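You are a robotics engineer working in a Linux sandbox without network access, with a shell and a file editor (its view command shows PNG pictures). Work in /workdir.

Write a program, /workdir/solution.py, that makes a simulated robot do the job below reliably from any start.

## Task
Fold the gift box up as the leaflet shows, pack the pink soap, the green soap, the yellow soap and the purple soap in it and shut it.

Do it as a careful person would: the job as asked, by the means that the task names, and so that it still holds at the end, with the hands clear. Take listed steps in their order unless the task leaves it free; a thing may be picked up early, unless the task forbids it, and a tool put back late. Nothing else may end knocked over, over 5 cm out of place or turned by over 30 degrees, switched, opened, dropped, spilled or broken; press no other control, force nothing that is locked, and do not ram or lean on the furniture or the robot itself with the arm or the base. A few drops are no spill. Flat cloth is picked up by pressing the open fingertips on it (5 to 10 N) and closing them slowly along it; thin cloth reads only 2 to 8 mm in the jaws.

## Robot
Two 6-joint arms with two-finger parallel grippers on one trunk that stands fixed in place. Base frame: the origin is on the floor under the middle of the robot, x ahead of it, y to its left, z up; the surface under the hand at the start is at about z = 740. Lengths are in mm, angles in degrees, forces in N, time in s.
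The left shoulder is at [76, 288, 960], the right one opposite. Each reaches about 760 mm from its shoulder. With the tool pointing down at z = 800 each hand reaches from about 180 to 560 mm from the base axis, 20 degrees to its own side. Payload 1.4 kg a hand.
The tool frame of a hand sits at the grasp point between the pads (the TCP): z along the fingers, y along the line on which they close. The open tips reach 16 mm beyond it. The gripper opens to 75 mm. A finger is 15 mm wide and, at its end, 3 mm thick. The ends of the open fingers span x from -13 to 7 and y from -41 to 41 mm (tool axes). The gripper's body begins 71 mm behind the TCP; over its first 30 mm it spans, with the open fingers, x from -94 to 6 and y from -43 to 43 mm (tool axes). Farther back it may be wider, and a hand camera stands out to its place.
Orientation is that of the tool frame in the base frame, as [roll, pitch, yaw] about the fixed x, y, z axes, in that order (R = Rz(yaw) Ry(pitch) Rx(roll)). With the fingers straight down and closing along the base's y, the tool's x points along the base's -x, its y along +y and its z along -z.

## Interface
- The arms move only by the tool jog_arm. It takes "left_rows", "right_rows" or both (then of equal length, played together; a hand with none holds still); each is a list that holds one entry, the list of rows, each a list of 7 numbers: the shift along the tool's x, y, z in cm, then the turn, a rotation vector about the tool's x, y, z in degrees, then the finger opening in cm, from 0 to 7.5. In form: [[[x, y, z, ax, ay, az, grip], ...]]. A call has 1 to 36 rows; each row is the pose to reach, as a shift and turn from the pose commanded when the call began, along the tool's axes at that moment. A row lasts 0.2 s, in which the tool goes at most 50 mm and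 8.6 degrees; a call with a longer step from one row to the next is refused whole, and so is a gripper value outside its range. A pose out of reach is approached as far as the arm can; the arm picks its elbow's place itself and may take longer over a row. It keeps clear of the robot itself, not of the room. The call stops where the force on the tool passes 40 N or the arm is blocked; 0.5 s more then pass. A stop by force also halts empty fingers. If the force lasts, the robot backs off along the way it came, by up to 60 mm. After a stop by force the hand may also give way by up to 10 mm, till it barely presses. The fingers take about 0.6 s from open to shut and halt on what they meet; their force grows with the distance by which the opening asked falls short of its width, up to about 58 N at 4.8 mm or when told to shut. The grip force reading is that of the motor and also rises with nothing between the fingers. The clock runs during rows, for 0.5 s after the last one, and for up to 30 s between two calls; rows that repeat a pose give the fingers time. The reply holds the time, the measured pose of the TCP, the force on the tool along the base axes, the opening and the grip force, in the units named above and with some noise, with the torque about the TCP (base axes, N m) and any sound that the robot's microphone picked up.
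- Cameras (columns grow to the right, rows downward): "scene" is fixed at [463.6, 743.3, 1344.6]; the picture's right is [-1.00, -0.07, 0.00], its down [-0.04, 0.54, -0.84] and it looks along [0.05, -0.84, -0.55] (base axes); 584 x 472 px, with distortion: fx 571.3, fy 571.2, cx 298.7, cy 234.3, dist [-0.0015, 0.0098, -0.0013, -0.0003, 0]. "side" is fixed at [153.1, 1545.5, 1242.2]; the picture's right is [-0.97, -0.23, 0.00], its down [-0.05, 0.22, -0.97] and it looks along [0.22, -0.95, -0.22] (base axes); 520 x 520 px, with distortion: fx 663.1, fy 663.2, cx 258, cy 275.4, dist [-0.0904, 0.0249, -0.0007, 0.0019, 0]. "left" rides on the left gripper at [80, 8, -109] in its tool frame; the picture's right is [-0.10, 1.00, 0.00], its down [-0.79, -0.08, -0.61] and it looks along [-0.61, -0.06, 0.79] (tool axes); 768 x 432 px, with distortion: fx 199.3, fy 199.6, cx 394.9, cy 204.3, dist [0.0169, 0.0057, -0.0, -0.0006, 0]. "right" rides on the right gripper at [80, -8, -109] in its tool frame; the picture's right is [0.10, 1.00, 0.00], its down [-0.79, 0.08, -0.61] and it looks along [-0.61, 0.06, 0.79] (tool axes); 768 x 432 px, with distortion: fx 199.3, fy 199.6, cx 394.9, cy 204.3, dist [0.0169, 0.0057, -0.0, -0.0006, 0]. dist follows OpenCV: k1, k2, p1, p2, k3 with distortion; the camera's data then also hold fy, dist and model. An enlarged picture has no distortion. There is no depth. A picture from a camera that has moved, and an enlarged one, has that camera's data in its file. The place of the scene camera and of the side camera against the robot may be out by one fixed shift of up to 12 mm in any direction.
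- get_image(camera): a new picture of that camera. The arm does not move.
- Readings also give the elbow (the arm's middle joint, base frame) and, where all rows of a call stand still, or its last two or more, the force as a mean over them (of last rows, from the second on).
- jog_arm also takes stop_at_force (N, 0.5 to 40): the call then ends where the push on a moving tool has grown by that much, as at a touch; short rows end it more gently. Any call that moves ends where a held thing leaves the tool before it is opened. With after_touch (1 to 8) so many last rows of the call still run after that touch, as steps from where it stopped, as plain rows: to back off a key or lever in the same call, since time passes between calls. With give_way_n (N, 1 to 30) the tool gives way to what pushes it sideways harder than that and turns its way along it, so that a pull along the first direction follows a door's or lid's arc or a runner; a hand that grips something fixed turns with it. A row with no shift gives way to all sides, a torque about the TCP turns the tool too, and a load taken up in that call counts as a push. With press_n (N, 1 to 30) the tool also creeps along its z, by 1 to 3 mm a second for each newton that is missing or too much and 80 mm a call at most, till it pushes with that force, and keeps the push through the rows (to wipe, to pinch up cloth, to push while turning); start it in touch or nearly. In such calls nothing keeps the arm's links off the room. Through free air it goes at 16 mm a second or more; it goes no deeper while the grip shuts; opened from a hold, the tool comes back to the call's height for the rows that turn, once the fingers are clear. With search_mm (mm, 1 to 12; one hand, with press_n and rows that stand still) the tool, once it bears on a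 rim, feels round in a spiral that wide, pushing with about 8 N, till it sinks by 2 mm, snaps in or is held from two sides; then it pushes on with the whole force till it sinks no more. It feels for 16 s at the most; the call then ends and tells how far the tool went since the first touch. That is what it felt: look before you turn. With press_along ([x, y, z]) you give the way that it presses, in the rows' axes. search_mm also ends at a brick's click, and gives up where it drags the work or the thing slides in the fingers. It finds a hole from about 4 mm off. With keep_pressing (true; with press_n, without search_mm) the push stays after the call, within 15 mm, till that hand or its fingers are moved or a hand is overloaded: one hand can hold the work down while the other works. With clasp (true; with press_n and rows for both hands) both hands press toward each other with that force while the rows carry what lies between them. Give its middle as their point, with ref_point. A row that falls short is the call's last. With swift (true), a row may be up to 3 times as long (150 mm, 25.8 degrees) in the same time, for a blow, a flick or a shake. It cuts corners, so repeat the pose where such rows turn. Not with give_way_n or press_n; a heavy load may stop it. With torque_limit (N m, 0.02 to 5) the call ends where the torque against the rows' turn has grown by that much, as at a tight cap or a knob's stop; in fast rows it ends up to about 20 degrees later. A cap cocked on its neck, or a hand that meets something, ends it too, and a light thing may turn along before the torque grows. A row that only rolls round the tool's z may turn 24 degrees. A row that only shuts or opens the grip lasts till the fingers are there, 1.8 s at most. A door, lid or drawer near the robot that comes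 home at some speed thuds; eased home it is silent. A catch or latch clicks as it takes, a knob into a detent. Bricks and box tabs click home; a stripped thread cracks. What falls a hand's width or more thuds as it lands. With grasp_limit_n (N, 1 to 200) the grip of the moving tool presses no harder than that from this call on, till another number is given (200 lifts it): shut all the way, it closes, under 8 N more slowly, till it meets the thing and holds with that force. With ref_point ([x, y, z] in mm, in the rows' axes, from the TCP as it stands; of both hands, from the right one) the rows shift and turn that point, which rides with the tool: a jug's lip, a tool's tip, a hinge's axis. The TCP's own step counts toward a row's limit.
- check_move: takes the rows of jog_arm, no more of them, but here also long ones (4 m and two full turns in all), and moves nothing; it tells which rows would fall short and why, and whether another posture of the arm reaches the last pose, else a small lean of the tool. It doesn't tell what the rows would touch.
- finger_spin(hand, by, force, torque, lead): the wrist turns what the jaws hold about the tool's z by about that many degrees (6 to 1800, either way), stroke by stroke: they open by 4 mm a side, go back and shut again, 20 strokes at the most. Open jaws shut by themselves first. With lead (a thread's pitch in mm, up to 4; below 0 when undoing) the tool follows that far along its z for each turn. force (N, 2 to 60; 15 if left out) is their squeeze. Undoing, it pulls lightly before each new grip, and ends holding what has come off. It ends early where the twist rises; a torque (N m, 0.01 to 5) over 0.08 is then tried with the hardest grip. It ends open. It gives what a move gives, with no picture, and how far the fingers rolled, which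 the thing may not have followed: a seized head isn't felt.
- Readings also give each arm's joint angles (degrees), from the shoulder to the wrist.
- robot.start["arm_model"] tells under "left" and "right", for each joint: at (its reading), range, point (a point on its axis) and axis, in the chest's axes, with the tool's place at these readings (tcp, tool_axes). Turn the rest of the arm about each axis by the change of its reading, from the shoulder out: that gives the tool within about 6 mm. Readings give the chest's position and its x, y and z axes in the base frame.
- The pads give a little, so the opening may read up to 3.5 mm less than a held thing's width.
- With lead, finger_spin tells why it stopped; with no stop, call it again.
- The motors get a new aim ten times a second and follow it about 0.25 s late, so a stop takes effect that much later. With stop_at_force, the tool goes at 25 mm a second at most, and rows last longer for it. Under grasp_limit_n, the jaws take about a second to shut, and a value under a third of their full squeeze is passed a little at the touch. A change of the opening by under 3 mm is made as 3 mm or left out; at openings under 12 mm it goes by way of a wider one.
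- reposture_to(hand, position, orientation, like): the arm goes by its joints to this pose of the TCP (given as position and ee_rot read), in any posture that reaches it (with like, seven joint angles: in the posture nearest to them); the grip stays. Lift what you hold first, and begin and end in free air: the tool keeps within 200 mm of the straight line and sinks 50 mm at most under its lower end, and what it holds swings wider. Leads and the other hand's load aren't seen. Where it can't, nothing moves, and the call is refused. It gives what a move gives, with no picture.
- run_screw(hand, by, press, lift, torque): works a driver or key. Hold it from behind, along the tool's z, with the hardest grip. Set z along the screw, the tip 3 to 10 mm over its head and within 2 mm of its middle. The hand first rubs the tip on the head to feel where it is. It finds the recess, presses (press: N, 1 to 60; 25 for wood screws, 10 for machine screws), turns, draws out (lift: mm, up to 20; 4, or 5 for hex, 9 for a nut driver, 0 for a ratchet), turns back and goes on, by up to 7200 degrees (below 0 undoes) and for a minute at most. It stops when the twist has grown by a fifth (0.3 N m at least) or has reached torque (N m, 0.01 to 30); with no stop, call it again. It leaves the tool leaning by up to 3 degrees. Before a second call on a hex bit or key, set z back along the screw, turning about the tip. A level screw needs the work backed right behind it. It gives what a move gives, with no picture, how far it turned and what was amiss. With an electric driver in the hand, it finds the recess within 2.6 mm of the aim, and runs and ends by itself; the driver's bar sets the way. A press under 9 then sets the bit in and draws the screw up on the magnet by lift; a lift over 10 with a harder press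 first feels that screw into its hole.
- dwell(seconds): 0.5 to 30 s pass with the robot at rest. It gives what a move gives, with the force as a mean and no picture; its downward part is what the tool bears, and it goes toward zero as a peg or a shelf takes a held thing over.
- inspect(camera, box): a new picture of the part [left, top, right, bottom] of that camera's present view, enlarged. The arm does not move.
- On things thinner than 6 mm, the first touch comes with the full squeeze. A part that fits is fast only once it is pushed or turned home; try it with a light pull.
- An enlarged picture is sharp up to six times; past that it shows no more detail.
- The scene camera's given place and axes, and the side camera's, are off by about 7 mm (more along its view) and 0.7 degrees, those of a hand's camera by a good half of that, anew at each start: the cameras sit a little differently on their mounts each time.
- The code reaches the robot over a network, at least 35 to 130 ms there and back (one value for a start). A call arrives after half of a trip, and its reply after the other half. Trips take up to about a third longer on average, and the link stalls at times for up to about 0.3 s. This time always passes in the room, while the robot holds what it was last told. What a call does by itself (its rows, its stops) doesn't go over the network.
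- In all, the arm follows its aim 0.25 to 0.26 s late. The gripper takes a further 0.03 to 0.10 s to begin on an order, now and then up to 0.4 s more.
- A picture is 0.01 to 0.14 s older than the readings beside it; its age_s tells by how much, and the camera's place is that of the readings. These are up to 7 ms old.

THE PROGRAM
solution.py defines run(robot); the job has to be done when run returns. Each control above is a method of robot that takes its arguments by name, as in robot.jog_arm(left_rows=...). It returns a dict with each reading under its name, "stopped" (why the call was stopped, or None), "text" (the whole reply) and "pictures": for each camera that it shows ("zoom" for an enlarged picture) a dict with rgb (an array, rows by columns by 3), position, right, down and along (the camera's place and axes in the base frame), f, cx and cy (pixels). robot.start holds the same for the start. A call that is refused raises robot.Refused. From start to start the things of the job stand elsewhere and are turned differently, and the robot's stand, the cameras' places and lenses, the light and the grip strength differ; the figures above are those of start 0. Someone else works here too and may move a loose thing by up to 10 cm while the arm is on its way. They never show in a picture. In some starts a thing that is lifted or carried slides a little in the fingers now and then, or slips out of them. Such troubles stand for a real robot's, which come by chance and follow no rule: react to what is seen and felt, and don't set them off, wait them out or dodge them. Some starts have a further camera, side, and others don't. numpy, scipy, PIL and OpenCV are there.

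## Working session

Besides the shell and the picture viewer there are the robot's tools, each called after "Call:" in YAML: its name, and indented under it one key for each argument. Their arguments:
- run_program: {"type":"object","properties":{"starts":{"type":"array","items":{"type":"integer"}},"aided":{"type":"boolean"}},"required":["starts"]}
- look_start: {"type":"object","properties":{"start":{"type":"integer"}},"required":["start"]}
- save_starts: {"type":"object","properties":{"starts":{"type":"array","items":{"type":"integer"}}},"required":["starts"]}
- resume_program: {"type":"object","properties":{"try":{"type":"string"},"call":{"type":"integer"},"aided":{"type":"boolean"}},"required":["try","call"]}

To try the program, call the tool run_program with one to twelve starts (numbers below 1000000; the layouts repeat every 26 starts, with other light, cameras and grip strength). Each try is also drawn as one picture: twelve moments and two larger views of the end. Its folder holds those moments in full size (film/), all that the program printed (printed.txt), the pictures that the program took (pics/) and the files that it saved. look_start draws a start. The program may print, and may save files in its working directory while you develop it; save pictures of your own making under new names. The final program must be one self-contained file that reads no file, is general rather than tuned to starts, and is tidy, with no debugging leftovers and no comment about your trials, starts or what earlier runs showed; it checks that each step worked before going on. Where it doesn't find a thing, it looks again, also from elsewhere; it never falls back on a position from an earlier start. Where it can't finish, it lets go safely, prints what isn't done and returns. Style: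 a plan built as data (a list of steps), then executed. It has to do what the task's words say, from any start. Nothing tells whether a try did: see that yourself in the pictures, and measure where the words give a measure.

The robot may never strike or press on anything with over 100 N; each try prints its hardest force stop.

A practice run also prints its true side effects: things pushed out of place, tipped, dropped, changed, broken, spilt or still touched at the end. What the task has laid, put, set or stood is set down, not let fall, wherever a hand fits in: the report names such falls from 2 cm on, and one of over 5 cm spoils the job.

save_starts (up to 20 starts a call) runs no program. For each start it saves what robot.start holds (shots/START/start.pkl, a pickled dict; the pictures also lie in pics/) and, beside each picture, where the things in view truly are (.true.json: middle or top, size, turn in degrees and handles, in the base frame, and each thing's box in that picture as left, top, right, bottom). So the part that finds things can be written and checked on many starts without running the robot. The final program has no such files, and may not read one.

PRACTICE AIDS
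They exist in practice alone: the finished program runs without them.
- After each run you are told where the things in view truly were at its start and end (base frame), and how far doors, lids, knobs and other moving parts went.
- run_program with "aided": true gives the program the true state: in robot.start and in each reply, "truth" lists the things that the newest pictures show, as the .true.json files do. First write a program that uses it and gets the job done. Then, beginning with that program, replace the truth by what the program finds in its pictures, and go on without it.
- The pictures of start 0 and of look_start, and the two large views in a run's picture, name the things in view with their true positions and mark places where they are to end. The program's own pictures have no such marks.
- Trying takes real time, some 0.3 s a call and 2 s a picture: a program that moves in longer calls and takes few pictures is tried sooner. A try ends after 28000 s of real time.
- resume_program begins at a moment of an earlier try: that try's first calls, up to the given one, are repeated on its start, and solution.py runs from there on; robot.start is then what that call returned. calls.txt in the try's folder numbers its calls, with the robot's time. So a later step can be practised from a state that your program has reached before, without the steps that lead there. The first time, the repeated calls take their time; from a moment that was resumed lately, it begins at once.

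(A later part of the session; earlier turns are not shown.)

Call:
run_program:
  starts: [46,47,49,51,57,63,64,65,68,70,71]
  aided: true

```text
start 46: the program ran to its end; ended at 1307 s after 915 calls; force stops 0; side effects: none; picture: runs/069_start46/film.png
truly, at the start (base frame, mm): gift box middle [494.0, 29.0, 741.0], turned -27.0 degrees; soap middle [478.0, -255.0, 754.0], turned 76.0 degrees; gift box inside top [495.0, 30.0, 743.0], turned -27.0 degrees; soap middle [544.0, -272.0, 754.0], turned 116.0 degrees; soap middle [610.0, -288.0, 754.0], turned 156.0 degrees; soap middle [676.0, -305.0, 754.0], turned -164.0 degrees; gift box left front ear middle [356.0, 2.0, 741.0], turned to -0.0 degrees (shut 90.0, open 0.0); gift box left side middle [396.0, 79.0, 741.0], turned to -0.0 degrees (shut 90.0, open 0.0); gift box wall top middle [443.0, -72.0, 741.0], turned to -0.0 degrees (shut 90.0, open 0.0); gift box front wall middle [455.0, -48.0, 741.0], turned to -0.0 degrees (shut 90.0, open 0.0); gift box inner wall middle [430.0, -96.0, 741.0], turned to -0.0 degrees (shut 90.0, open 0.0); gift box left back ear middle [435.0, 155.0, 741.0], turned to 0.0 degrees (shut 90.0, open 0.0); gift box back wall middle [534.0, 105.0, 741.0], turned to -0.0 degrees (shut 90.0, open 0.0); gift box left lid wing middle [484.0, 224.0, 741.0], turned to 0.0 degrees (shut 90.0, open 0.0); gift box right front ear middle [553.0, -100.0, 741.0], turned to -0.0 degrees (shut 90.0, open 0.0); gift box right side middle [593.0, -22.0, 741.0], turned to -0.0 degrees (shut 90.0, open 0.0)
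truly, at the end (base frame, mm): gift box middle [441.0, 24.0, 741.0], turned 23.0 degrees; soap middle [411.0, -8.0, 753.0], turned -92.0 degrees; gift box inside top [441.0, 26.0, 743.0], turned 23.0 degrees; soap middle [419.0, 36.0, 753.0], turned -66.0 degrees; soap middle [464.0, 13.0, 753.0], turned -41.0 degrees; soap middle [472.0, 57.0, 753.0], turned -55.0 degrees; washcloth middle [476.0, 467.0, 761.0], its own corners [[522.0, 411.0, 743.0], [434.0, 471.0, 743.0], [405.0, 581.0, 749.0], [601.0, 471.0, 745.0]], 40% lying open; wing nut middle [561.0, -550.0, 758.0], turned 180.0 degrees; wing nut middle [561.0, -500.0, 758.0], turned 180.0 degrees; wing nut middle [561.0, -600.0, 758.0], turned 180.0 degrees; wing nut middle [561.0, -450.0, 758.0], turned 180.0 degrees; soap tray middle [573.0, -281.0, 745.0], turned -104.0 degrees
truly, parts that move: gift box left front ear turns from 90 (shut) to 0 (open) degrees: -0 at the start, -8 to 143.9 on the way, 89.6 at the end; gift box left side turns from 90 (shut) to 0 (open) degrees: -0 at the start, -0 to 138.4 on the way, 89.6 at the end; gift box wall top turns from 90 (shut) to 0 (open) degrees: -0 at the start, -0.3 to 93.7 on the way, 91.8 at the end; gift box front wall turns from 90 (shut) to 0 (open) degrees: -0 at the start, -0.7 to 90.7 on the way, 89.4 at the end; gift box inner wall turns from 90 (shut) to 0 (open) degrees: -0 at the start, -0 to 112.5 on the way, 87.3 at the end; gift box left back ear turns from 90 (shut) to 0 (open) degrees: 0 at the start, -7.9 to 155.8 on the way, 89.4 at the end; gift box back wall turns from 90 (shut) to 0 (open) degrees: -0 at the start, -0.5 to 90.5 on the way, 87.5 at the end; gift box left lid wing turns from 90 (shut) to 0 (open) degrees: 0 at the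 start, 0 to 160.3 on the way, 90.3 at the end

start 47: the program ran to its end; ended at 1371 s after 988 calls; force stops 0; side effects: none; picture: runs/069_start47/film.png
truly, at the start (base frame, mm): gift box middle [415.0, 97.0, 741.0], turned -96.0 degrees; soap middle [320.0, -82.0, 754.0], turned -8.0 degrees; gift box inside top [416.0, 97.0, 743.0], turned -96.0 degrees; soap middle [310.0, -149.0, 754.0], turned 32.0 degrees; soap middle [301.0, -217.0, 754.0], turned 72.0 degrees; soap middle [291.0, -284.0, 754.0], turned 112.0 degrees; gift box inner wall middle [275.0, 112.0, 741.0], turned to -0.0 degrees (shut 90.0, open 0.0); gift box wall top middle [302.0, 109.0, 741.0], turned to -0.0 degrees (shut 90.0, open 0.0); gift box front wall middle [329.0, 106.0, 741.0], turned to -0.0 degrees (shut 90.0, open 0.0); gift box right front ear middle [316.0, -4.0, 741.0], turned to -0.0 degrees (shut 90.0, open 0.0); gift box right side middle [403.0, -13.0, 741.0], turned to -0.0 degrees (shut 90.0, open 0.0); soap tray middle [305.0, -183.0, 745.0], turned 172.0 degrees; gift box left front ear middle [339.0, 216.0, 741.0], turned to -0.0 degrees (shut 90.0, open 0.0); gift box left side middle [426.0, 207.0, 741.0], turned to -0.0 degrees (shut 90.0, open 0.0); gift box back wall middle [500.0, 88.0, 741.0], turned to -0.0 degrees (shut 90.0, open 0.0); gift box right back ear middle [488.0, -22.0, 741.0], turned to 0.0 degrees (shut 90.0, open 0.0)
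truly, at the end (base frame, mm): gift box middle [465.0, 10.0, 741.0], turned 26.0 degrees; soap middle [437.0, -22.0, 753.0], turned -12.0 degrees; gift box inside top [465.0, 11.0, 743.0], turned 26.0 degrees; soap middle [438.0, 23.0, 753.0], turned -151.0 degrees; soap middle [488.0, 2.0, 753.0], turned 108.0 degrees; soap middle [492.0, 45.0, 753.0], turned -71.0 degrees; washcloth middle [426.0, 567.0, 761.0], its own corners [[472.0, 511.0, 743.0], [384.0, 571.0, 743.0], [355.0, 681.0, 749.0], [551.0, 571.0, 745.0]], 40% lying open; wing nut middle [511.0, -500.0, 758.0], turned 180.0 degrees; wing nut middle [511.0, -450.0, 758.0], turned 180.0 degrees; wing nut middle [511.0, -400.0, 758.0], turned 180.0 degrees; wing nut middle [511.0, -350.0, 758.0], turned 180.0 degrees; long wall middle [659.0, -500.0, 773.0], turned 180.0 degrees; parts holder middle [629.0, -425.0, 750.0], turned -90.0 degrees; soap tray middle [305.0, -183.0, 745.0], turned 172.0 degrees; long wall middle [659.0, -450.0, 773.0], turned 180.0 degrees; short wall middle [659.0, -400.0, 773.0], turned 180.0 degrees
truly, parts that move: gift box inner wall turns from 90 (shut) to 0 (open) degrees: -0 at the start, -0 to 114.1 on the way, 88.5 at the end; gift box wall top turns from 90 (shut) to 0 (open) degrees: -0 at the start, -0.3 to 93.2 on the way, 90.6 at the end; gift box front wall turns from 90 (shut) to 0 (open) degrees: -0 at the start, -0.3 to 90.8 on the way, 89.4 at the end; gift box right front ear turns from 90 (shut) to 0 (open) degrees: -0 at the start, -6.5 to 140.5 on the way, 89.6 at the end; gift box right side turns from 90 (shut) to 0 (open) degrees: -0 at the start, -0 to 137.7 on the way, 89.5 at the end; gift box left front ear turns from 90 (shut) to 0 (open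) degrees: -0 at the start, -2.3 to 146.7 on the way, 89.6 at the end; gift box left side turns from 90 (shut) to 0 (open) degrees: -0 at the start, -0 to 135.5 on the way, 89.4 at the end; gift box back wall turns from 90 (shut) to 0 (open) degrees: -0 at the start, -0.5 to 90.5 on the way, 87.4 at the end

start 49: the program did not end by itself; ended at 125 s after 61 calls; force stops 0; side effects: none; picture: runs/069_start49/film.png
truly, at the start (base frame, mm): gift box middle [475.0, 98.0, 741.0], turned 102.0 degrees; soap middle [557.0, -265.0, 754.0], turned -111.0 degrees; gift box inside top [473.0, 97.0, 743.0], turned 102.0 degrees; soap middle [494.0, -240.0, 754.0], turned -71.0 degrees; soap middle [430.0, -216.0, 754.0], turned -31.0 degrees; soap middle [367.0, -192.0, 754.0], turned 9.0 degrees; gift box lid flap middle [238.0, 46.0, 741.0], turned to -0.0 degrees (shut 90.0, open 0.0); gift box lid middle [312.0, 62.0, 741.0], turned to -0.0 degrees (shut 90.0, open 0.0); gift box left lid wing middle [330.0, -36.0, 741.0], turned to 0.0 degrees (shut 90.0, open 0.0); gift box right lid wing middle [288.0, 159.0, 741.0], turned to 0.0 degrees (shut 90.0, open 0.0); gift box back wall middle [391.0, 79.0, 741.0], turned to -0.0 degrees (shut 90.0, open 0.0); gift box left back ear middle [415.0, -28.0, 741.0], turned to 0.0 degrees (shut 90.0, open 0.0); gift box right back ear middle [368.0, 187.0, 741.0], turned to 0.0 degrees (shut 90.0, open 0.0); gift box left side middle [498.0, -11.0, 741.0], turned to -0.0 degrees (shut 90.0, open 0.0); gift box right side middle [451.0, 206.0, 741.0], turned to 0.0 degrees (shut 90.0, open 0.0); wing nut middle [561.0, -550.0, 758.0], turned 180.0 degrees
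truly, at the end (base frame, mm): gift box middle [475.0, 98.0, 741.0], turned 102.0 degrees; soap middle [557.0, -265.0, 754.0], turned -111.0 degrees; gift box inside top [473.0, 97.0, 743.0], turned 102.0 degrees; soap middle [494.0, -240.0, 754.0], turned -71.0 degrees; soap middle [430.0, -216.0, 754.0], turned -31.0 degrees; soap middle [367.0, -192.0, 754.0], turned 9.0 degrees; washcloth middle [476.0, 517.0, 761.0], its own corners [[522.0, 461.0, 743.0], [434.0, 521.0, 743.0], [405.0, 631.0, 749.0], [601.0, 521.0, 745.0]], 40% lying open; wing nut middle [561.0, -550.0, 758.0], turned 180.0 degrees; wing nut middle [561.0, -500.0, 758.0], turned 180.0 degrees; wing nut middle [561.0, -450.0, 758.0], turned 180.0 degrees; wing nut middle [561.0, -400.0, 758.0], turned 180.0 degrees; soap tray middle [462.0, -228.0, 745.0], turned 69.0 degrees; gift box right back ear middle [368.0, 187.0, 741.0], turned to 0.0 degrees (shut 90.0, open 0.0); gift box right side middle [451.0, 206.0, 741.0], turned to 0.0 degrees (shut 90.0, open 0.0); gift box right lid wing middle [288.0, 159.0, 741.0], turned to 0.0 degrees (shut 90.0, open 0.0)
truly, parts that move: gift box lid flap turns from 90 (shut) to 0 (open) degrees: -0 at the start, -0 to -0 on the way, -0 at the end; gift box lid turns from 90 (shut) to 0 (open) degrees: -0 at the start, -0 to -0 on the way, -0 at the end; gift box left lid wing turns from 90 (shut) to 0 (open) degrees: 0 at the start, 0 to 0 on the way, 0 at the end; gift box right lid wing turns from 90 (shut) to 0 (open) degrees: 0 at the start, 0 to 0 on the way, 0 at the end; gift box back wall turns from 90 (shut) to 0 (open) degrees: -0 at the start, -0 to -0 on the way, -0 at the end; gift box left back ear turns from 90 (shut) to 0 (open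) degrees: 0 at the start, 0 to 0 on the way, 0 at the end; gift box right back ear turns from 90 (shut) to 0 (open) degrees: 0 at the start, 0 to 0 on the way, 0 at the end; gift box left side turns from 90 (shut) to 0 (open) degrees: -0 at the start, -0 to -0 on the way, -0 at the end

start 51: the program ran to its end; ended at 1267 s after 891 calls; force stops 0; side effects: none; picture: runs/069_start51/film.png
truly, at the start (base frame, mm): gift box middle [475.0, 129.0, 741.0], turned -21.0 degrees; soap middle [391.0, -152.0, 754.0], turned 72.0 degrees; gift box inside top [476.0, 131.0, 743.0], turned -21.0 degrees; soap middle [456.0, -173.0, 754.0], turned 112.0 degrees; soap middle [520.0, -195.0, 754.0], turned 152.0 degrees; soap middle [585.0, -216.0, 754.0], turned -168.0 degrees; gift box left front ear middle [341.0, 88.0, 741.0], turned to -0.0 degrees (shut 90.0, open 0.0); gift box left side middle [372.0, 169.0, 741.0], turned to -0.0 degrees (shut 90.0, open 0.0); gift box front wall middle [444.0, 49.0, 741.0], turned to -0.0 degrees (shut 90.0, open 0.0); gift box wall top middle [434.0, 24.0, 741.0], turned to -0.0 degrees (shut 90.0, open 0.0); gift box inner wall middle [424.0, -1.0, 741.0], turned to -0.0 degrees (shut 90.0, open 0.0); gift box left back ear middle [404.0, 249.0, 741.0], turned to 0.0 degrees (shut 90.0, open 0.0); gift box back wall middle [507.0, 209.0, 741.0], turned to -0.0 degrees (shut 90.0, open 0.0); wing nut middle [561.0, -550.0, 758.0], turned 180.0 degrees; gift box right front ear middle [547.0, 7.0, 741.0], turned to -0.0 degrees (shut 90.0, open 0.0); gift box left lid wing middle [444.0, 323.0, 741.0], turned to 0.0 degrees (shut 90.0, open 0.0)
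truly, at the end (base frame, mm): gift box middle [459.0, 6.0, 741.0], turned 20.0 degrees; soap middle [427.0, -24.0, 753.0], turned -108.0 degrees; gift box inside top [459.0, 7.0, 743.0], turned 20.0 degrees; soap middle [435.0, 18.0, 753.0], turned -74.0 degrees; soap middle [482.0, -7.0, 753.0], turned -19.0 degrees; soap middle [489.0, 35.0, 753.0], turned -29.0 degrees; washcloth middle [476.0, 517.0, 761.0], its own corners [[522.0, 461.0, 743.0], [434.0, 521.0, 743.0], [405.0, 631.0, 749.0], [601.0, 521.0, 745.0]], 40% lying open; wing nut middle [561.0, -550.0, 758.0], turned 180.0 degrees; wing nut middle [561.0, -500.0, 758.0], turned 180.0 degrees; wing nut middle [561.0, -450.0, 758.0], turned 180.0 degrees; wing nut middle [561.0, -400.0, 758.0], turned 180.0 degrees
truly, parts that move: gift box left front ear turns from 90 (shut) to 0 (open) degrees: -0 at the start, -2.6 to 141.5 on the way, 89.6 at the end; gift box left side turns from 90 (shut) to 0 (open) degrees: -0 at the start, -0 to 135.7 on the way, 89.8 at the end; gift box front wall turns from 90 (shut) to 0 (open) degrees: -0 at the start, -0.7 to 90.6 on the way, 89.4 at the end; gift box wall top turns from 90 (shut) to 0 (open) degrees: -0 at the start, -0.3 to 94.7 on the way, 88.7 at the end; gift box inner wall turns from 90 (shut) to 0 (open) degrees: -0 at the start, -0 to 112.1 on the way, 90.5 at the end; gift box left back ear turns from 90 (shut) to 0 (open) degrees: 0 at the start, -2.6 to 158.1 on the way, 89.5 at the end; gift box back wall turns from 90 (shut) to 0 (open) degrees: -0 at the start, -0.8 to 90.5 on the way, 87.6 at the end; gift box right front ear turns from 90 (shut) to 0 (open) degrees: -0 at the start, -6.2 to 140.4 on the way, 89.6 at the end

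start 57: the program ran to its end; ended at 1253 s after 973 calls; force stops 0; side effects: none; picture: runs/069_start57/film.png
truly, at the start (base frame, mm): gift box middle [440.0, 179.0, 741.0], turned -9.0 degrees; soap middle [283.0, -105.0, 754.0], turned 69.0 degrees; gift box inside top [441.0, 180.0, 743.0], turned -9.0 degrees; soap middle [347.0, -129.0, 754.0], turned 109.0 degrees; soap middle [410.0, -153.0, 754.0], turned 149.0 degrees; soap middle [474.0, -177.0, 754.0], turned -171.0 degrees; gift box left front ear middle [317.0, 111.0, 741.0], turned to -0.0 degrees (shut 90.0, open 0.0); gift box left side middle [331.0, 197.0, 741.0], turned to -0.0 degrees (shut 90.0, open 0.0); gift box front wall middle [426.0, 94.0, 741.0], turned to -0.0 degrees (shut 90.0, open 0.0); gift box wall top middle [422.0, 67.0, 741.0], turned to -0.0 degrees (shut 90.0, open 0.0); gift box inner wall middle [417.0, 41.0, 741.0], turned to -0.0 degrees (shut 90.0, open 0.0); soap tray middle [378.0, -141.0, 745.0], turned -111.0 degrees; gift box left back ear middle [345.0, 281.0, 741.0], turned to 0.0 degrees (shut 90.0, open 0.0); gift box back wall middle [454.0, 263.0, 741.0], turned to -0.0 degrees (shut 90.0, open 0.0); gift box right front ear middle [535.0, 74.0, 741.0], turned to -0.0 degrees (shut 90.0, open 0.0); gift box right side middle [550.0, 161.0, 741.0], turned to -0.0 degrees (shut 90.0, open 0.0)
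truly, at the end (base frame, mm): gift box middle [348.0, 154.0, 741.0], turned -2.0 degrees; soap middle [309.0, 137.0, 753.0], turned 58.0 degrees; gift box inside top [349.0, 155.0, 743.0], turned -2.0 degrees; soap middle [333.0, 175.0, 753.0], turned -118.0 degrees; soap middle [364.0, 134.0, 753.0], turned -53.0 degrees; soap middle [391.0, 174.0, 753.0], turned -33.0 degrees; wing nut middle [511.0, -450.0, 758.0], turned 180.0 degrees; wing nut middle [511.0, -400.0, 758.0], turned 180.0 degrees; wing nut middle [511.0, -500.0, 758.0], turned 180.0 degrees; washcloth middle [426.0, 567.0, 761.0], its own corners [[472.0, 511.0, 743.0], [384.0, 571.0, 743.0], [355.0, 681.0, 749.0], [551.0, 571.0, 745.0]], 40% lying open; wing nut middle [511.0, -350.0, 758.0], turned 180.0 degrees; parts holder middle [629.0, -425.0, 750.0], turned -90.0 degrees; long wall middle [659.0, -450.0, 773.0], turned 180.0 degrees; short wall middle [659.0, -400.0, 773.0], turned 180.0 degrees; long wall middle [659.0, -500.0, 773.0], turned 180.0 degrees; short wall middle [659.0, -350.0, 773.0], turned 180.0 degrees
truly, parts that move: gift box left front ear turns from 90 (shut) to 0 (open) degrees: -0 at the start, -5.3 to 142 on the way, 89.6 at the end; gift box left side turns from 90 (shut) to 0 (open) degrees: -0 at the start, -0 to 137.1 on the way, 89.5 at the end; gift box front wall turns from 90 (shut) to 0 (open) degrees: -0 at the start, -0.6 to 90.7 on the way, 89.4 at the end; gift box wall top turns from 90 (shut) to 0 (open) degrees: -0 at the start, -0.3 to 92.1 on the way, 90.5 at the end; gift box inner wall turns from 90 (shut) to 0 (open) degrees: -0 at the start, -0 to 113.1 on the way, 88.7 at the end; gift box left back ear turns from 90 (shut) to 0 (open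) degrees: 0 at the start, -5.3 to 155.9 on the way, 89.4 at the end; gift box back wall turns from 90 (shut) to 0 (open) degrees: -0 at the start, -0.8 to 90.5 on the way, 87.5 at the end; gift box right front ear turns from 90 (shut) to 0 (open) degrees: -0 at the start, -0.8 to 143.2 on the way, 89.6 at the end

start 63: the program did not end by itself; ended at 136 s after 78 calls; force stops 0; side effects: none; picture: runs/069_start63/film.png
truly, at the start (base frame, mm): gift box middle [577.0, 180.0, 741.0], turned 41.0 degrees; soap middle [505.0, -68.0, 754.0], turned 5.0 degrees; gift box inside top [576.0, 181.0, 743.0], turned 41.0 degrees; soap middle [511.0, -136.0, 754.0], turned 45.0 degrees; soap middle [517.0, -204.0, 754.0], turned 85.0 degrees; soap middle [523.0, -272.0, 754.0], turned 125.0 degrees; gift box left lid wing middle [390.0, 241.0, 741.0], turned to 0.0 degrees (shut 90.0, open 0.0); gift box left back ear middle [437.0, 171.0, 741.0], turned to 0.0 degrees (shut 90.0, open 0.0); gift box left side middle [493.0, 107.0, 741.0], turned to -0.0 degrees (shut 90.0, open 0.0); gift box lid middle [467.0, 305.0, 741.0], turned to -0.0 degrees (shut 90.0, open 0.0); gift box back wall middle [520.0, 244.0, 741.0], turned to -0.0 degrees (shut 90.0, open 0.0); gift box lid flap middle [417.0, 362.0, 741.0], turned to 0.0 degrees (shut 90.0, open 0.0); gift box left front ear middle [551.0, 41.0, 741.0], turned to -0.0 degrees (shut 90.0, open 0.0); gift box right lid wing middle [540.0, 372.0, 741.0], turned to 0.0 degrees (shut 90.0, open 0.0); gift box front wall middle [633.0, 115.0, 741.0], turned to -0.0 degrees (shut 90.0, open 0.0); gift box right back ear middle [604.0, 316.0, 741.0], turned to 0.0 degrees (shut 90.0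, open 0.0)
truly, at the end (base frame, mm): gift box middle [488.0, 180.0, 742.0], turned 39.0 degrees; soap middle [505.0, -68.0, 754.0], turned 5.0 degrees; gift box inside top [487.0, 181.0, 743.0], turned 39.0 degrees; soap middle [511.0, -136.0, 754.0], turned 45.0 degrees; soap middle [517.0, -204.0, 754.0], turned 85.0 degrees; soap middle [523.0, -272.0, 754.0], turned 125.0 degrees; gift box back wall middle [435.0, 247.0, 741.0], turned to -0.0 degrees (shut 90.0, open 0.0); gift box left side middle [402.0, 111.0, 742.0], turned to 0.0 degrees (shut 90.0, open 0.0); gift box left back ear middle [349.0, 178.0, 742.0], turned to 0.0 degrees (shut 90.0, open 0.0); gift box front wall middle [542.0, 113.0, 742.0], turned to 0.0 degrees (shut 90.0, open 0.0); gift box right side middle [575.0, 249.0, 742.0], turned to 0.1 degrees (shut 90.0, open 0.0); gift box lid middle [385.0, 310.0, 742.0], turned to 0.0 degrees (shut 90.0, open 0.0); gift box right back ear middle [521.0, 315.0, 742.0], turned to 0.0 degrees (shut 90.0, open 0.0); gift box wall top middle [559.0, 91.0, 742.0], turned to 0.0 degrees (shut 90.0, open 0.0); gift box left front ear middle [456.0, 43.0, 742.0], turned to 0.0 degrees (shut 90.0, open 0.0); gift box left lid wing middle [305.0, 250.0, 742.0], turned to 0.0 degrees (shut 90.0, open 0.0)
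truly, parts that move: gift box left lid wing turns from 90 (shut) to 0 (open) degrees: 0 at the start, 0 to 0 on the way, 0 at the end; gift box left back ear turns from 90 (shut) to 0 (open) degrees: 0 at the start, 0 to 0 on the way, 0 at the end; gift box left side turns from 90 (shut) to 0 (open) degrees: -0 at the start, -0 to -0 on the way, 0 at the end; gift box lid turns from 90 (shut) to 0 (open) degrees: -0 at the start, -0 to -0 on the way, 0 at the end; gift box back wall turns from 90 (shut) to 0 (open) degrees: -0 at the start, -0 to -0 on the way, -0 at the end; gift box lid flap turns from 90 (shut) to 0 (open) degrees: 0 at the start, 0 to 0 on the way, 0 at the end; gift box left front ear turns from 90 (shut) to 0 (open) degrees: -0 at the start, -0 to -0 on the way, 0 at the end; gift box right lid wing turns from 90 (shut) to 0 (open) degrees: 0 at the start, 0 to 0 on the way, 0 at the end

start 64: the program ran to its end; ended at 1444 s after 1028 calls; force stops 2, the hardest at 40 N; side effects: none; picture: runs/069_start64/film.png
truly, at the start (base frame, mm): gift box middle [432.0, 240.0, 741.0], turned -13.0 degrees; soap middle [272.0, -136.0, 754.0], turned 118.0 degrees; gift box inside top [432.0, 242.0, 743.0], turned -13.0 degrees; soap middle [332.0, -104.0, 754.0], turned 158.0 degrees; soap middle [392.0, -72.0, 754.0], turned -162.0 degrees; soap middle [452.0, -39.0, 754.0], turned -122.0 degrees; gift box left front ear middle [305.0, 179.0, 741.0], turned to -0.0 degrees (shut 90.0, open 0.0); soap tray middle [362.0, -88.0, 745.0], turned -62.0 degrees; gift box left side middle [324.0, 264.0, 741.0], turned to -0.0 degrees (shut 90.0, open 0.0); gift box front wall middle [413.0, 156.0, 741.0], turned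 to -0.0 degrees (shut 90.0, open 0.0); gift box wall top middle [407.0, 129.0, 741.0], turned to -0.0 degrees (shut 90.0, open 0.0); gift box inner wall middle [401.0, 103.0, 741.0], turned to -0.0 degrees (shut 90.0, open 0.0); gift box left back ear middle [343.0, 347.0, 741.0], turned to 0.0 degrees (shut 90.0, open 0.0); gift box back wall middle [451.0, 324.0, 741.0], turned to -0.0 degrees (shut 90.0, open 0.0); gift box right front ear middle [520.0, 130.0, 741.0], turned to -0.0 degrees (shut 90.0, open 0.0); wing nut middle [511.0, -250.0, 758.0], turned 180.0 degrees
truly, at the end (base frame, mm): gift box middle [392.0, 107.0, 741.0], turned 7.0 degrees; soap middle [351.0, 88.0, 753.0], turned 137.0 degrees; gift box inside top [392.0, 109.0, 743.0], turned 7.0 degrees; soap middle [376.0, 124.0, 753.0], turned 79.0 degrees; soap middle [410.0, 93.0, 753.0], turned -41.0 degrees; soap middle [430.0, 130.0, 753.0], turned 29.0 degrees; wing nut middle [511.0, -400.0, 758.0], turned 180.0 degrees; wing nut middle [511.0, -350.0, 758.0], turned 180.0 degrees; wing nut middle [511.0, -300.0, 758.0], turned 180.0 degrees; washcloth middle [426.0, 667.0, 761.0], its own corners [[472.0, 611.0, 743.0], [384.0, 671.0, 743.0], [355.0, 781.0, 749.0], [551.0, 671.0, 745.0]], 40% lying open; wing nut middle [511.0, -250.0, 758.0], turned 180.0 degrees; gift box back wall middle [385.0, 169.0, 766.0], turned to 87.5 degrees (shut 90.0, open 0.0); gift box right back ear middle [444.0, 172.0, 765.0], turned to 89.4 degrees (shut 90.0, open 0.0); gift box left back ear middle [326.0, 158.0, 766.0], turned to 89.4 degrees (shut 90.0, open 0.0); long wall middle [659.0, -400.0, 773.0], turned 180.0 degrees; long wall middle [659.0, -350.0, 773.0], turned 180.0 degrees
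truly, parts that move: gift box left front ear turns from 90 (shut) to 0 (open) degrees: -0 at the start, -14 to 140.6 on the way, 89.6 at the end; gift box left side turns from 90 (shut) to 0 (open) degrees: -0 at the start, -0 to 141.2 on the way, 89.7 at the end; gift box front wall turns from 90 (shut) to 0 (open) degrees: -0 at the start, -0.9 to 90.6 on the way, 89.4 at the end; gift box wall top turns from 90 (shut) to 0 (open) degrees: -0 at the start, -0.2 to 96.5 on the way, 90.6 at the end; gift box inner wall turns from 90 (shut) to 0 (open) degrees: -0 at the start, -0 to 120.8 on the way, 88.6 at the end; gift box left back ear turns from 90 (shut) to 0 (open) degrees: 0 at the start, -13.9 to 157.3 on the way, 89.4 at the end; gift box back wall turns from 90 (shut) to 0 (open) degrees: -0 at the start, -0.6 to 90.6 on the way, 87.5 at the end; gift box right front ear turns from 90 (shut) to 0 (open) degrees: -0 at the start, -7.7 to 146.2 on the way, 89.6 at the end

start 65: the program ran to its end; ended at 1403 s after 996 calls; force stops 0; side effects: none; picture: runs/069_start65/film.png
truly, at the start (base frame, mm): gift box middle [454.0, 32.0, 741.0], turned 5.0 degrees; soap middle [698.0, -162.0, 754.0], turned -67.0 degrees; gift box inside top [454.0, 34.0, 743.0], turned 5.0 degrees; soap middle [636.0, -189.0, 754.0], turned -27.0 degrees; soap middle [573.0, -215.0, 754.0], turned 13.0 degrees; soap middle [510.0, -242.0, 754.0], turned 53.0 degrees; gift box left back ear middle [337.0, 108.0, 741.0], turned to 0.0 degrees (shut 90.0, open 0.0); gift box left side middle [344.0, 23.0, 741.0], turned to -0.0 degrees (shut 90.0, open 0.0); gift box left lid wing middle [340.0, 192.0, 741.0], turned to 0.0 degrees (shut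 90.0, open 0.0); gift box back wall middle [447.0, 118.0, 741.0], turned to -0.0 degrees (shut 90.0, open 0.0); gift box left front ear middle [352.0, -64.0, 741.0], turned to -0.0 degrees (shut 90.0, open 0.0); gift box lid middle [440.0, 198.0, 741.0], turned to -0.0 degrees (shut 90.0, open 0.0); gift box front wall middle [462.0, -53.0, 741.0], turned to -0.0 degrees (shut 90.0, open 0.0); gift box wall top middle [464.0, -80.0, 741.0], turned to -0.0 degrees (shut 90.0, open 0.0); gift box lid flap middle [433.0, 274.0, 741.0], turned to 0.0 degrees (shut 90.0, open 0.0); gift box inner wall middle [467.0, -107.0, 741.0], turned to -0.0 degrees (shut 90.0, open 0.0)
truly, at the end (base frame, mm): gift box middle [354.0, 99.0, 741.0], turned -178.0 degrees; soap middle [393.0, 115.0, 753.0], turned -5.0 degrees; gift box inside top [354.0, 97.0, 743.0], turned -178.0 degrees; soap middle [368.0, 69.0, 753.0], turned 65.0 degrees; soap middle [336.0, 110.0, 753.0], turned 142.0 degrees; soap middle [314.0, 69.0, 753.0], turned -125.0 degrees; washcloth middle [476.0, 567.0, 761.0], its own corners [[522.0, 511.0, 743.0], [434.0, 571.0, 743.0], [405.0, 681.0, 749.0], [601.0, 571.0, 745.0]], 40% lying open; wing nut middle [561.0, -450.0, 758.0], turned 180.0 degrees; wing nut middle [561.0, -400.0, 758.0], turned 180.0 degrees; wing nut middle [561.0, -500.0, 758.0], turned 180.0 degrees; wing nut middle [561.0, -350.0, 758.0], turned 180.0 degrees; parts holder middle [679.0, -425.0, 750.0], turned -90.0 degrees; long wall middle [709.0, -450.0, 773.0], turned 180.0 degrees; short wall middle [709.0, -400.0, 773.0], turned 180.0 degrees; long wall middle [709.0, -500.0, 773.0], turned 180.0 degrees; short wall middle [709.0, -350.0, 773.0], turned 180.0 degrees
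truly, parts that move: gift box left back ear turns from 90 (shut) to 0 (open) degrees: 0 at the start, -8.3 to 158 on the way, 89.5 at the end; gift box left side turns from 90 (shut) to 0 (open) degrees: -0 at the start, -0 to 138.5 on the way, 89.8 at the end; gift box left lid wing turns from 90 (shut) to 0 (open) degrees: 0 at the start, 0 to 157 on the way, 89.2 at the end; gift box back wall turns from 90 (shut) to 0 (open) degrees: -0 at the start, -0.8 to 90.5 on the way, 87.5 at the end; gift box left front ear turns from 90 (shut) to 0 (open) degrees: -0 at the start, -8.4 to 144.6 on the way, 89.6 at the end; gift box lid turns from 90 (shut) to 0 (open) degrees: -0 at the start, -0 to 94.3 on the way, 94.2 at the end; gift box front wall turns from 90 (shut) to 0 (open) degrees: -0 at the start, -0 to 90.7 on the way, 89.4 at the end; gift box wall top turns from 90 (shut) to 0 (open) degrees: -0 at the start, -0.3 to 95.5 on the way, 90.3 at the end

start 68: the program ran to its end; ended at 1262 s after 871 calls; force stops 0; side effects: none; picture: runs/069_start68/film.png
truly, at the start (base frame, mm): gift box middle [532.0, 185.0, 741.0], turned -67.0 degrees; soap middle [509.0, -57.0, 754.0], turned -42.0 degrees; gift box inside top [534.0, 186.0, 743.0], turned -67.0 degrees; soap middle [464.0, -107.0, 754.0], turned -2.0 degrees; soap middle [418.0, -158.0, 754.0], turned 38.0 degrees; soap middle [373.0, -209.0, 754.0], turned 78.0 degrees; gift box inner wall middle [403.0, 130.0, 741.0], turned to -0.0 degrees (shut 90.0, open 0.0); gift box wall top middle [428.0, 141.0, 741.0], turned to -0.0 degrees (shut 90.0, open 0.0); gift box front wall middle [453.0, 152.0, 741.0], turned to -0.0 degrees (shut 90.0, open 0.0); gift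 box left front ear middle [409.0, 253.0, 741.0], turned to -0.0 degrees (shut 90.0, open 0.0); gift box right front ear middle [495.0, 49.0, 741.0], turned to -0.0 degrees (shut 90.0, open 0.0); soap tray middle [441.0, -133.0, 745.0], turned 138.0 degrees; gift box left side middle [489.0, 287.0, 741.0], turned to -0.0 degrees (shut 90.0, open 0.0); gift box right side middle [575.0, 83.0, 741.0], turned to -0.0 degrees (shut 90.0, open 0.0); wing nut middle [611.0, -450.0, 758.0], turned -180.0 degrees; wing nut middle [611.0, -400.0, 758.0], turned -180.0 degrees
truly, at the end (base frame, mm): gift box middle [441.0, 78.0, 741.0], turned 19.0 degrees; soap middle [409.0, 47.0, 753.0], turned 78.0 degrees; gift box inside top [441.0, 79.0, 743.0], turned 19.0 degrees; soap middle [420.0, 90.0, 753.0], turned 161.0 degrees; soap middle [465.0, 66.0, 753.0], turned 156.0 degrees; soap middle [474.0, 112.0, 753.0], turned -126.0 degrees; washcloth middle [525.0, 617.0, 761.0], its own corners [[571.0, 561.0, 743.0], [484.0, 621.0, 743.0], [455.0, 732.0, 749.0], [650.0, 622.0, 745.0]], 40% lying open; wing nut middle [611.0, -450.0, 758.0], turned -180.0 degrees; wing nut middle [611.0, -400.0, 758.0], turned -180.0 degrees; wing nut middle [611.0, -350.0, 758.0], turned -180.0 degrees; wing nut middle [611.0, -300.0, 758.0], turned -180.0 degrees; gift box back wall middle [421.0, 137.0, 766.0], turned to 87.5 degrees (shut 90.0, open 0.0); gift box right back ear middle [479.0, 152.0, 765.0], turned to 89.4 degrees (shut 90.0, open 0.0); gift box left back ear middle [366.0, 114.0, 766.0], turned to 89.4 degrees (shut 90.0, open 0.0); soap tray middle [441.0, -133.0, 745.0], turned 138.0 degrees; gift box lid middle [439.0, 84.0, 788.0], turned to 94.3 degrees (shut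 90.0, open 0.0)
truly, parts that move: gift box inner wall turns from 90 (shut) to 0 (open) degrees: -0 at the start, -0 to 111.9 on the way, 87.3 at the end; gift box wall top turns from 90 (shut) to 0 (open) degrees: -0 at the start, -0.3 to 93.4 on the way, 91.8 at the end; gift box front wall turns from 90 (shut) to 0 (open) degrees: -0 at the start, -0.1 to 90.6 on the way, 89.4 at the end; gift box left front ear turns from 90 (shut) to 0 (open) degrees: -0 at the start, -7.9 to 139 on the way, 89.6 at the end; gift box right front ear turns from 90 (shut) to 0 (open) degrees: -0 at the start, -3 to 142.2 on the way, 89.6 at the end; gift box left side turns from 90 (shut) to 0 (open) degrees: -0 at the start, -0 to 138.3 on the way, 89.6 at the end; gift box right side turns from 90 (shut) to 0 (open) degrees: -0 at the start, -0 to 135.9 on the way, 90.2 at the end; gift box left back ear turns from 90 (shut) to 0 (open) degrees: 0 at the start, -7.8 to 154.2 on the way, 89.4 at the end

start 70: the program ran to its end; ended at 1261 s after 891 calls; force stops 0; side effects: none; picture: runs/069_start70/film.png
truly, at the start (base frame, mm): gift box middle [452.0, 225.0, 741.0], turned 32.0 degrees; soap middle [338.0, -49.0, 754.0], turned 70.0 degrees; gift box inside top [452.0, 227.0, 743.0], turned 32.0 degrees; soap middle [402.0, -72.0, 754.0], turned 110.0 degrees; soap middle [466.0, -96.0, 754.0], turned 150.0 degrees; soap middle [530.0, -119.0, 754.0], turned -170.0 degrees; gift box left side middle [359.0, 166.0, 741.0], turned to -0.0 degrees (shut 90.0, open 0.0); gift box left back ear middle [314.0, 239.0, 741.0], turned to 0.0 degrees (shut 90.0, open 0.0); gift box left front ear middle [406.0, 93.0, 741.0], turned to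 -0.0 degrees (shut 90.0, open 0.0); gift box back wall middle [407.0, 298.0, 741.0], turned to -0.0 degrees (shut 90.0, open 0.0); gift box front wall middle [498.0, 153.0, 741.0], turned to -0.0 degrees (shut 90.0, open 0.0); gift box left lid wing middle [278.0, 315.0, 741.0], turned to 0.0 degrees (shut 90.0, open 0.0); gift box wall top middle [513.0, 130.0, 741.0], turned to -0.0 degrees (shut 90.0, open 0.0); gift box inner wall middle [527.0, 107.0, 741.0], turned to -0.0 degrees (shut 90.0, open 0.0); gift box lid middle [364.0, 366.0, 741.0], turned to -0.0 degrees (shut 90.0, open 0.0); gift box right side middle [546.0, 284.0, 741.0], turned to -0.0 degrees (shut 90.0, open 0.0)
truly, at the end (base frame, mm): gift box middle [405.0, 117.0, 741.0], turned 4.0 degrees; soap middle [366.0, 97.0, 753.0], turned -148.0 degrees; gift box inside top [404.0, 119.0, 743.0], turned 4.0 degrees; soap middle [388.0, 136.0, 753.0], turned -113.0 degrees; soap middle [423.0, 98.0, 753.0], turned -47.0 degrees; soap middle [442.0, 140.0, 753.0], turned -38.0 degrees; wing nut middle [561.0, -450.0, 758.0], turned 180.0 degrees; wing nut middle [561.0, -400.0, 758.0], turned 180.0 degrees; washcloth middle [476.0, 617.0, 761.0], its own corners [[522.0, 561.0, 743.0], [434.0, 621.0, 743.0], [405.0, 731.0, 749.0], [601.0, 621.0, 745.0]], 40% lying open; wing nut middle [561.0, -350.0, 758.0], turned 180.0 degrees; wing nut middle [561.0, -300.0, 758.0], turned 180.0 degrees; parts holder middle [679.0, -375.0, 750.0], turned -90.0 degrees; long wall middle [709.0, -450.0, 773.0], turned 180.0 degrees; long wall middle [709.0, -400.0, 773.0], turned 180.0 degrees; short wall middle [709.0, -350.0, 773.0], turned 180.0 degrees; short wall middle [709.0, -300.0, 773.0], turned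 180.0 degrees
truly, parts that move: gift box left side turns from 90 (shut) to 0 (open) degrees: -0 at the start, -0 to 139.5 on the way, 89.6 at the end; gift box left back ear turns from 90 (shut) to 0 (open) degrees: 0 at the start, -10.4 to 157.1 on the way, 89.4 at the end; gift box left front ear turns from 90 (shut) to 0 (open) degrees: -0 at the start, -10.5 to 138.3 on the way, 89.6 at the end; gift box back wall turns from 90 (shut) to 0 (open) degrees: -0 at the start, -0.3 to 90.5 on the way, 87.5 at the end; gift box front wall turns from 90 (shut) to 0 (open) degrees: -0 at the start, -0.7 to 90.8 on the way, 89.4 at the end; gift box left lid wing turns from 90 (shut) to 0 (open) degrees: 0 at the start, 0 to 162.2 on the way, 91.8 at the end; gift box wall top turns from 90 (shut) to 0 (open) degrees: -0 at the start, -0.2 to 93.4 on the way, 91.8 at the end; gift box inner wall turns from 90 (shut) to 0 (open) degrees: -0 at the start, -0 to 112.2 on the way, 87.3 at the end

start 71: the program ran to its end; ended at 1410 s after 1069 calls; force stops 0; side effects: none; picture: runs/069_start71/film.png
truly, at the start (base frame, mm): gift box middle [477.0, 80.0, 741.0], turned -42.0 degrees; soap middle [379.0, -188.0, 754.0], turned 89.0 degrees; gift box inside top [478.0, 81.0, 743.0], turned -42.0 degrees; soap middle [447.0, -189.0, 754.0], turned 129.0 degrees; soap middle [515.0, -190.0, 754.0], turned 169.0 degrees; soap middle [583.0, -191.0, 754.0], turned -151.0 degrees; gift box left front ear middle [336.0, 89.0, 741.0], turned to -0.0 degrees (shut 90.0, open 0.0); gift box inner wall middle [383.0, -24.0, 741.0], turned to -0.0 degrees (shut 90.0, open 0.0); gift box wall top middle [401.0, -4.0, 741.0], turned to -0.0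 degrees (shut 90.0, open 0.0); gift box front wall middle [419.0, 16.0, 741.0], turned to -0.0 degrees (shut 90.0, open 0.0); gift box left side middle [394.0, 154.0, 741.0], turned to -0.0 degrees (shut 90.0, open 0.0); wing nut middle [561.0, -550.0, 758.0], turned 180.0 degrees; wing nut middle [561.0, -500.0, 758.0], turned 180.0 degrees; wing nut middle [561.0, -450.0, 758.0], turned 180.0 degrees; gift box left back ear middle [451.0, 217.0, 741.0], turned to 0.0 degrees (shut 90.0, open 0.0); gift box right front ear middle [501.0, -59.0, 741.0], turned to -0.0 degrees (shut 90.0, open 0.0)
truly, at the end (base frame, mm): gift box middle [450.0, 21.0, 741.0], turned 18.0 degrees; soap middle [417.0, -7.0, 753.0], turned -26.0 degrees; gift box inside top [449.0, 23.0, 743.0], turned 18.0 degrees; soap middle [426.0, 35.0, 753.0], turned -88.0 degrees; soap middle [471.0, 7.0, 753.0], turned -13.0 degrees; soap middle [480.0, 56.0, 753.0], turned -23.0 degrees; washcloth middle [476.0, 517.0, 761.0], its own corners [[522.0, 461.0, 743.0], [434.0, 521.0, 743.0], [405.0, 631.0, 749.0], [601.0, 521.0, 745.0]], 40% lying open; wing nut middle [561.0, -550.0, 758.0], turned 180.0 degrees; wing nut middle [561.0, -500.0, 758.0], turned 180.0 degrees; wing nut middle [561.0, -450.0, 758.0], turned 180.0 degrees; wing nut middle [561.0, -400.0, 758.0], turned 180.0 degrees
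truly, parts that move: gift box left front ear turns from 90 (shut) to 0 (open) degrees: -0 at the start, -0 to 140.9 on the way, 89.6 at the end; gift box inner wall turns from 90 (shut) to 0 (open) degrees: -0 at the start, -0 to 109.7 on the way, 88 at the end; gift box wall top turns from 90 (shut) to 0 (open) degrees: -0 at the start, -0.3 to 96.2 on the way, 91.2 at the end; gift box front wall turns from 90 (shut) to 0 (open) degrees: -0 at the start, -0.6 to 90.6 on the way, 89.4 at the end; gift box left side turns from 90 (shut) to 0 (open) degrees: -0 at the start, -0 to 133.6 on the way, 89.6 at the end; gift box left back ear turns from 90 (shut) to 0 (open) degrees: 0 at the start, 0 to 156.7 on the way, 89.4 at the end; gift box right front ear turns from 90 (shut) to 0 (open) degrees: -0 at the start, -7.3 to 143.5 on the way, 89.6 at the end; gift box left lid wing turns from 90 (shut) to 0 (open) degrees: 0 at the start, 0 to 160.1 on the way, 92.4 at the end
```

```bash
cd /workdir; for s in 49 63; do echo == $s; ls -la runs/069_start$s | head -12; tail -5 runs/069_start$s/printed.txt; tail -6 runs/069_start$s/log.txt | cut -c1-200; tail -3 runs/069_start$s/calls.txt | cut -c1-200; done; dmesg 2>/dev/null | tail -8; free -m
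```

```text
== 49
total 7144
drwxr-xr-x   4 agent agent    4096 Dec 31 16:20 .
drwxr-xr-x 117 agent agent    4096 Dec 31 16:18 ..
-rw-r--r--   1 agent agent    1090 Jan  1  1970 calls.txt
drwxr-xr-x   2 agent agent    4096 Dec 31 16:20 film
-rw-r--r--   1 agent agent 1389764 Jan  1  1970 film.png
-rw-r--r--   1 agent agent  194096 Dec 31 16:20 hist.pkl
-rw-r--r--   1 agent agent     120 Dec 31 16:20 log.txt
-rw-r--r--   1 agent agent   36373 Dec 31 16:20 mark_0.pkl
drwxr-xr-x   2 agent agent    4096 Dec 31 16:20 pics
-rw-r--r--   1 agent agent       0 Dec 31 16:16 printed.txt
-rw-r--r--   1 agent agent  119153 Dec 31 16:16 solution.py
 108 calibrated [-0.5 -4.1 -0.1] 24 [2.1 2.7 2.8 3.8] worst 1.9 39
 108 scene [-8.5 -4.5 18.7] 353.0 346.0
 125 MARK 0 
59 123.6 s inspect
60 123.7 s inspect
61 125.2 s dwell
== 63
total 7952
drwxr-xr-x   4 agent agent    4096 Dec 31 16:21 .
drwxr-xr-x 117 agent agent    4096 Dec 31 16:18 ..
-rw-r--r--   1 agent agent    1408 Jan  1  1970 calls.txt
drwxr-xr-x   2 agent agent    4096 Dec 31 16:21 film
-rw-r--r--   1 agent agent 1316586 Jan  1  1970 film.png
-rw-r--r--   1 agent agent  254763 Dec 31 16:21 hist.pkl
-rw-r--r--   1 agent agent     499 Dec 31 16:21 log.txt
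-rw-r--r--   1 agent agent    2156 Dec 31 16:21 looks.pkl
-rw-r--r--   1 agent agent   34932 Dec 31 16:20 mark_0.pkl
drwxr-xr-x   2 agent agent    4096 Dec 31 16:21 pics
-rw-r--r--   1 agent agent       0 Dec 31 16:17 printed.txt
 115   route to [482.1 178.   41.1] holds 1 suits 1.0 of 9 refused 0
 115 == slide to [482. 178.  41.] [582.1 178.   41.1] real 204
 115   way left [] cost 0.0 rating [12.]
 122   look [32, 33, 34] 1010 0.95 [] [582.5 178.2  41.1]  err [ 5.5 -1.8  0.1] 
 127     settled left 2 [ 1.  -1.1  0.1]
 135   look [35, 36, 37] 1008 0.97 [] [493.8 178.9  38.4]  err [ 5.8 -1.1 -0.6] 
76 134.9 s inspect
77 135.0 s inspect
78 136.2 s dwell
               total        used        free      shared  buff/cache   available
Mem:            3987         332        3705          13         146        3654
Swap:              0           0           0
```

```bash
cd /workdir && python3 tmp/sum.py 069 46 47 51 57 64 65 68 70 71 | cut -c1-220
```

```text
## 069_start46 
  repeats: {'slide to': 6, 'fold the left side up': 4, 'fold the right side up': 4, 'fold the right wing up': 4} unsure 0 clicks 2
  end front=89 top=92 inner=87 back=88 s+=90 s-=90 fe+=90 fe-=90 be+=89 be-=89 w+=90 w-=90 lid=94 flap=85
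## 069_start47 
  repeats: {'fold the left side up': 4, 'slide to': 6, 'fold the right side up': 4} unsure 1 clicks 2
  end front=89 top=91 inner=88 back=87 s+=90 s-=89 fe+=90 fe-=90 be+=89 be-=89 w+=92 w-=90 lid=94 flap=86
## 069_start51 
  repeats: {'slide to': 6, 'fold the left side up': 4, 'fold the right side up': 4, 'fold the right wing up': 4} unsure 0 clicks 2
    roll the front wall ov |  692 TEXT stopped in row 10 (right hand): the held thing left the tool; the commanded pose is now the measured one
  end front=89 top=89 inner=90 back=88 s+=90 s-=90 fe+=90 fe-=90 be+=89 be-=90 w+=91 w-=89 lid=96 flap=84
## 069_start57 
  repeats: {'fold the left side up': 4, 'slide to': 5, 'fold the right side up': 4} unsure 3 clicks 2
    roll the front wall ov |  702 TEXT stopped in row 10 (left hand): the held thing left the tool; the commanded pose is now the measured one
  end front=89 top=90 inner=89 back=88 s+=89 s-=90 fe+=90 fe-=90 be+=89 be-=89 w+=92 w-=92 lid=94 flap=85
## 069_start64 
  repeats: {'fold the left side up': 4, 'slide to': 5, 'fold the right side up': 5, 'fold the left wing up': 4, 'fold the right wing up': 4, 'pack the green soap': 3, 'pack the purple soap': 2} unsure 2 clicks 2
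    fold the right side up |  263 TEXT stopped in row 4 (left hand): the force on the tool passed its limit at 40 N (the readings are from after the stop); the commanded pose is n
    fold the right side up |  263 SETBACK the arm stopped (stopped in row 4 (left hand): the force on the tool passed its limit at 40 N (the readings are from after the stop); the
    fold the left front ea |  383 TEXT the left forearm leant on something, up to 7 N
    fold the left front ea |  391 TEXT the right forearm leant on something, up to 7 N
    fold the left front ea |  392 TEXT the right forearm leant on something, up to 7 N
    fold the left front ea |  393 TEXT the right forearm leant on something, up to 5 N
    fold the left front ea |  395 TEXT the right forearm leant on something, up to 5 N
    pack the green soap | 1228 TEXT stopped in row 9 (right hand): the held thing left the tool; the commanded pose is now the measured one
    pack the green soap | 1228 SETBACK the arm stopped (stopped in row 9 (right hand): the held thing left the tool; the commanded pose is now the measured one)
    pack the green soap | 1244 SETBACK the green soap is out of reach
    pack the purple soap | 1340 TEXT stopped in row 5 (right hand): the held thing left the tool; the commanded pose is now the measured one
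    pack the purple soap | 1340 SETBACK the arm stopped (stopped in row 5 (right hand): the held thing left the tool; the commanded pose is now the measured one)
  end front=89 top=91 inner=89 back=88 s+=90 s-=90 fe+=90 fe-=90 be+=89 be-=89 w+=90 w-=92 lid=95 flap=85
## 069_start65 
  repeats: {'slide to': 8, 'fold the left side up': 4, 'fold the right side up': 4, 'fold the left wing up': 4, 'fold the right wing up': 4} unsure 1 clicks 2
    roll the front wall ov |  735 TEXT stopped in row 10 (left hand): the held thing left the tool; the commanded pose is now the measured one
  end front=89 top=90 inner=89 back=88 s+=91 s-=90 fe+=90 fe-=90 be+=90 be-=90 w+=93 w-=89 lid=94 flap=85
## 069_start68 
  repeats: {'slide to': 7, 'fold the left side up': 4, 'fold the right side up': 4, 'fold the right wing up': 4} unsure 2 clicks 2
  end front=89 top=92 inner=87 back=88 s+=90 s-=90 fe+=90 fe-=90 be+=89 be-=89 w+=92 w-=89 lid=94 flap=85
## 069_start70 
  repeats: {'fold the left side up': 4, 'slide to': 6, 'fold the right side up': 4, 'fold the right wing up': 4} unsure 0 clicks 2
  end front=89 top=92 inner=87 back=88 s+=90 s-=90 fe+=90 fe-=90 be+=90 be-=89 w+=91 w-=92 lid=95 flap=85
## 069_start71 
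  repeats: {'slide to': 6, 'fold the left side up': 4, 'fold the right side up': 4, 'fold the left wing up': 5, 'fold the right wing up': 4, 'pack the pink soap': 2} unsure 7 clicks 2
    roll the front wall ov |  703 TEXT stopped in row 10 (right hand): the held thing left the tool; the commanded pose is now the measured one
    pack the pink soap | 1201 TEXT stopped in row 11 (right hand): the held thing left the tool; the commanded pose is now the measured one
    pack the pink soap | 1201 SETBACK the arm stopped (stopped in row 11 (right hand): the held thing left the tool; the commanded pose is now the measured one)
  end front=89 top=91 inner=88 back=88 s+=90 s-=90 fe+=90 fe-=90 be+=89 be-=89 w+=93 w-=92 lid=94 flap=86
```

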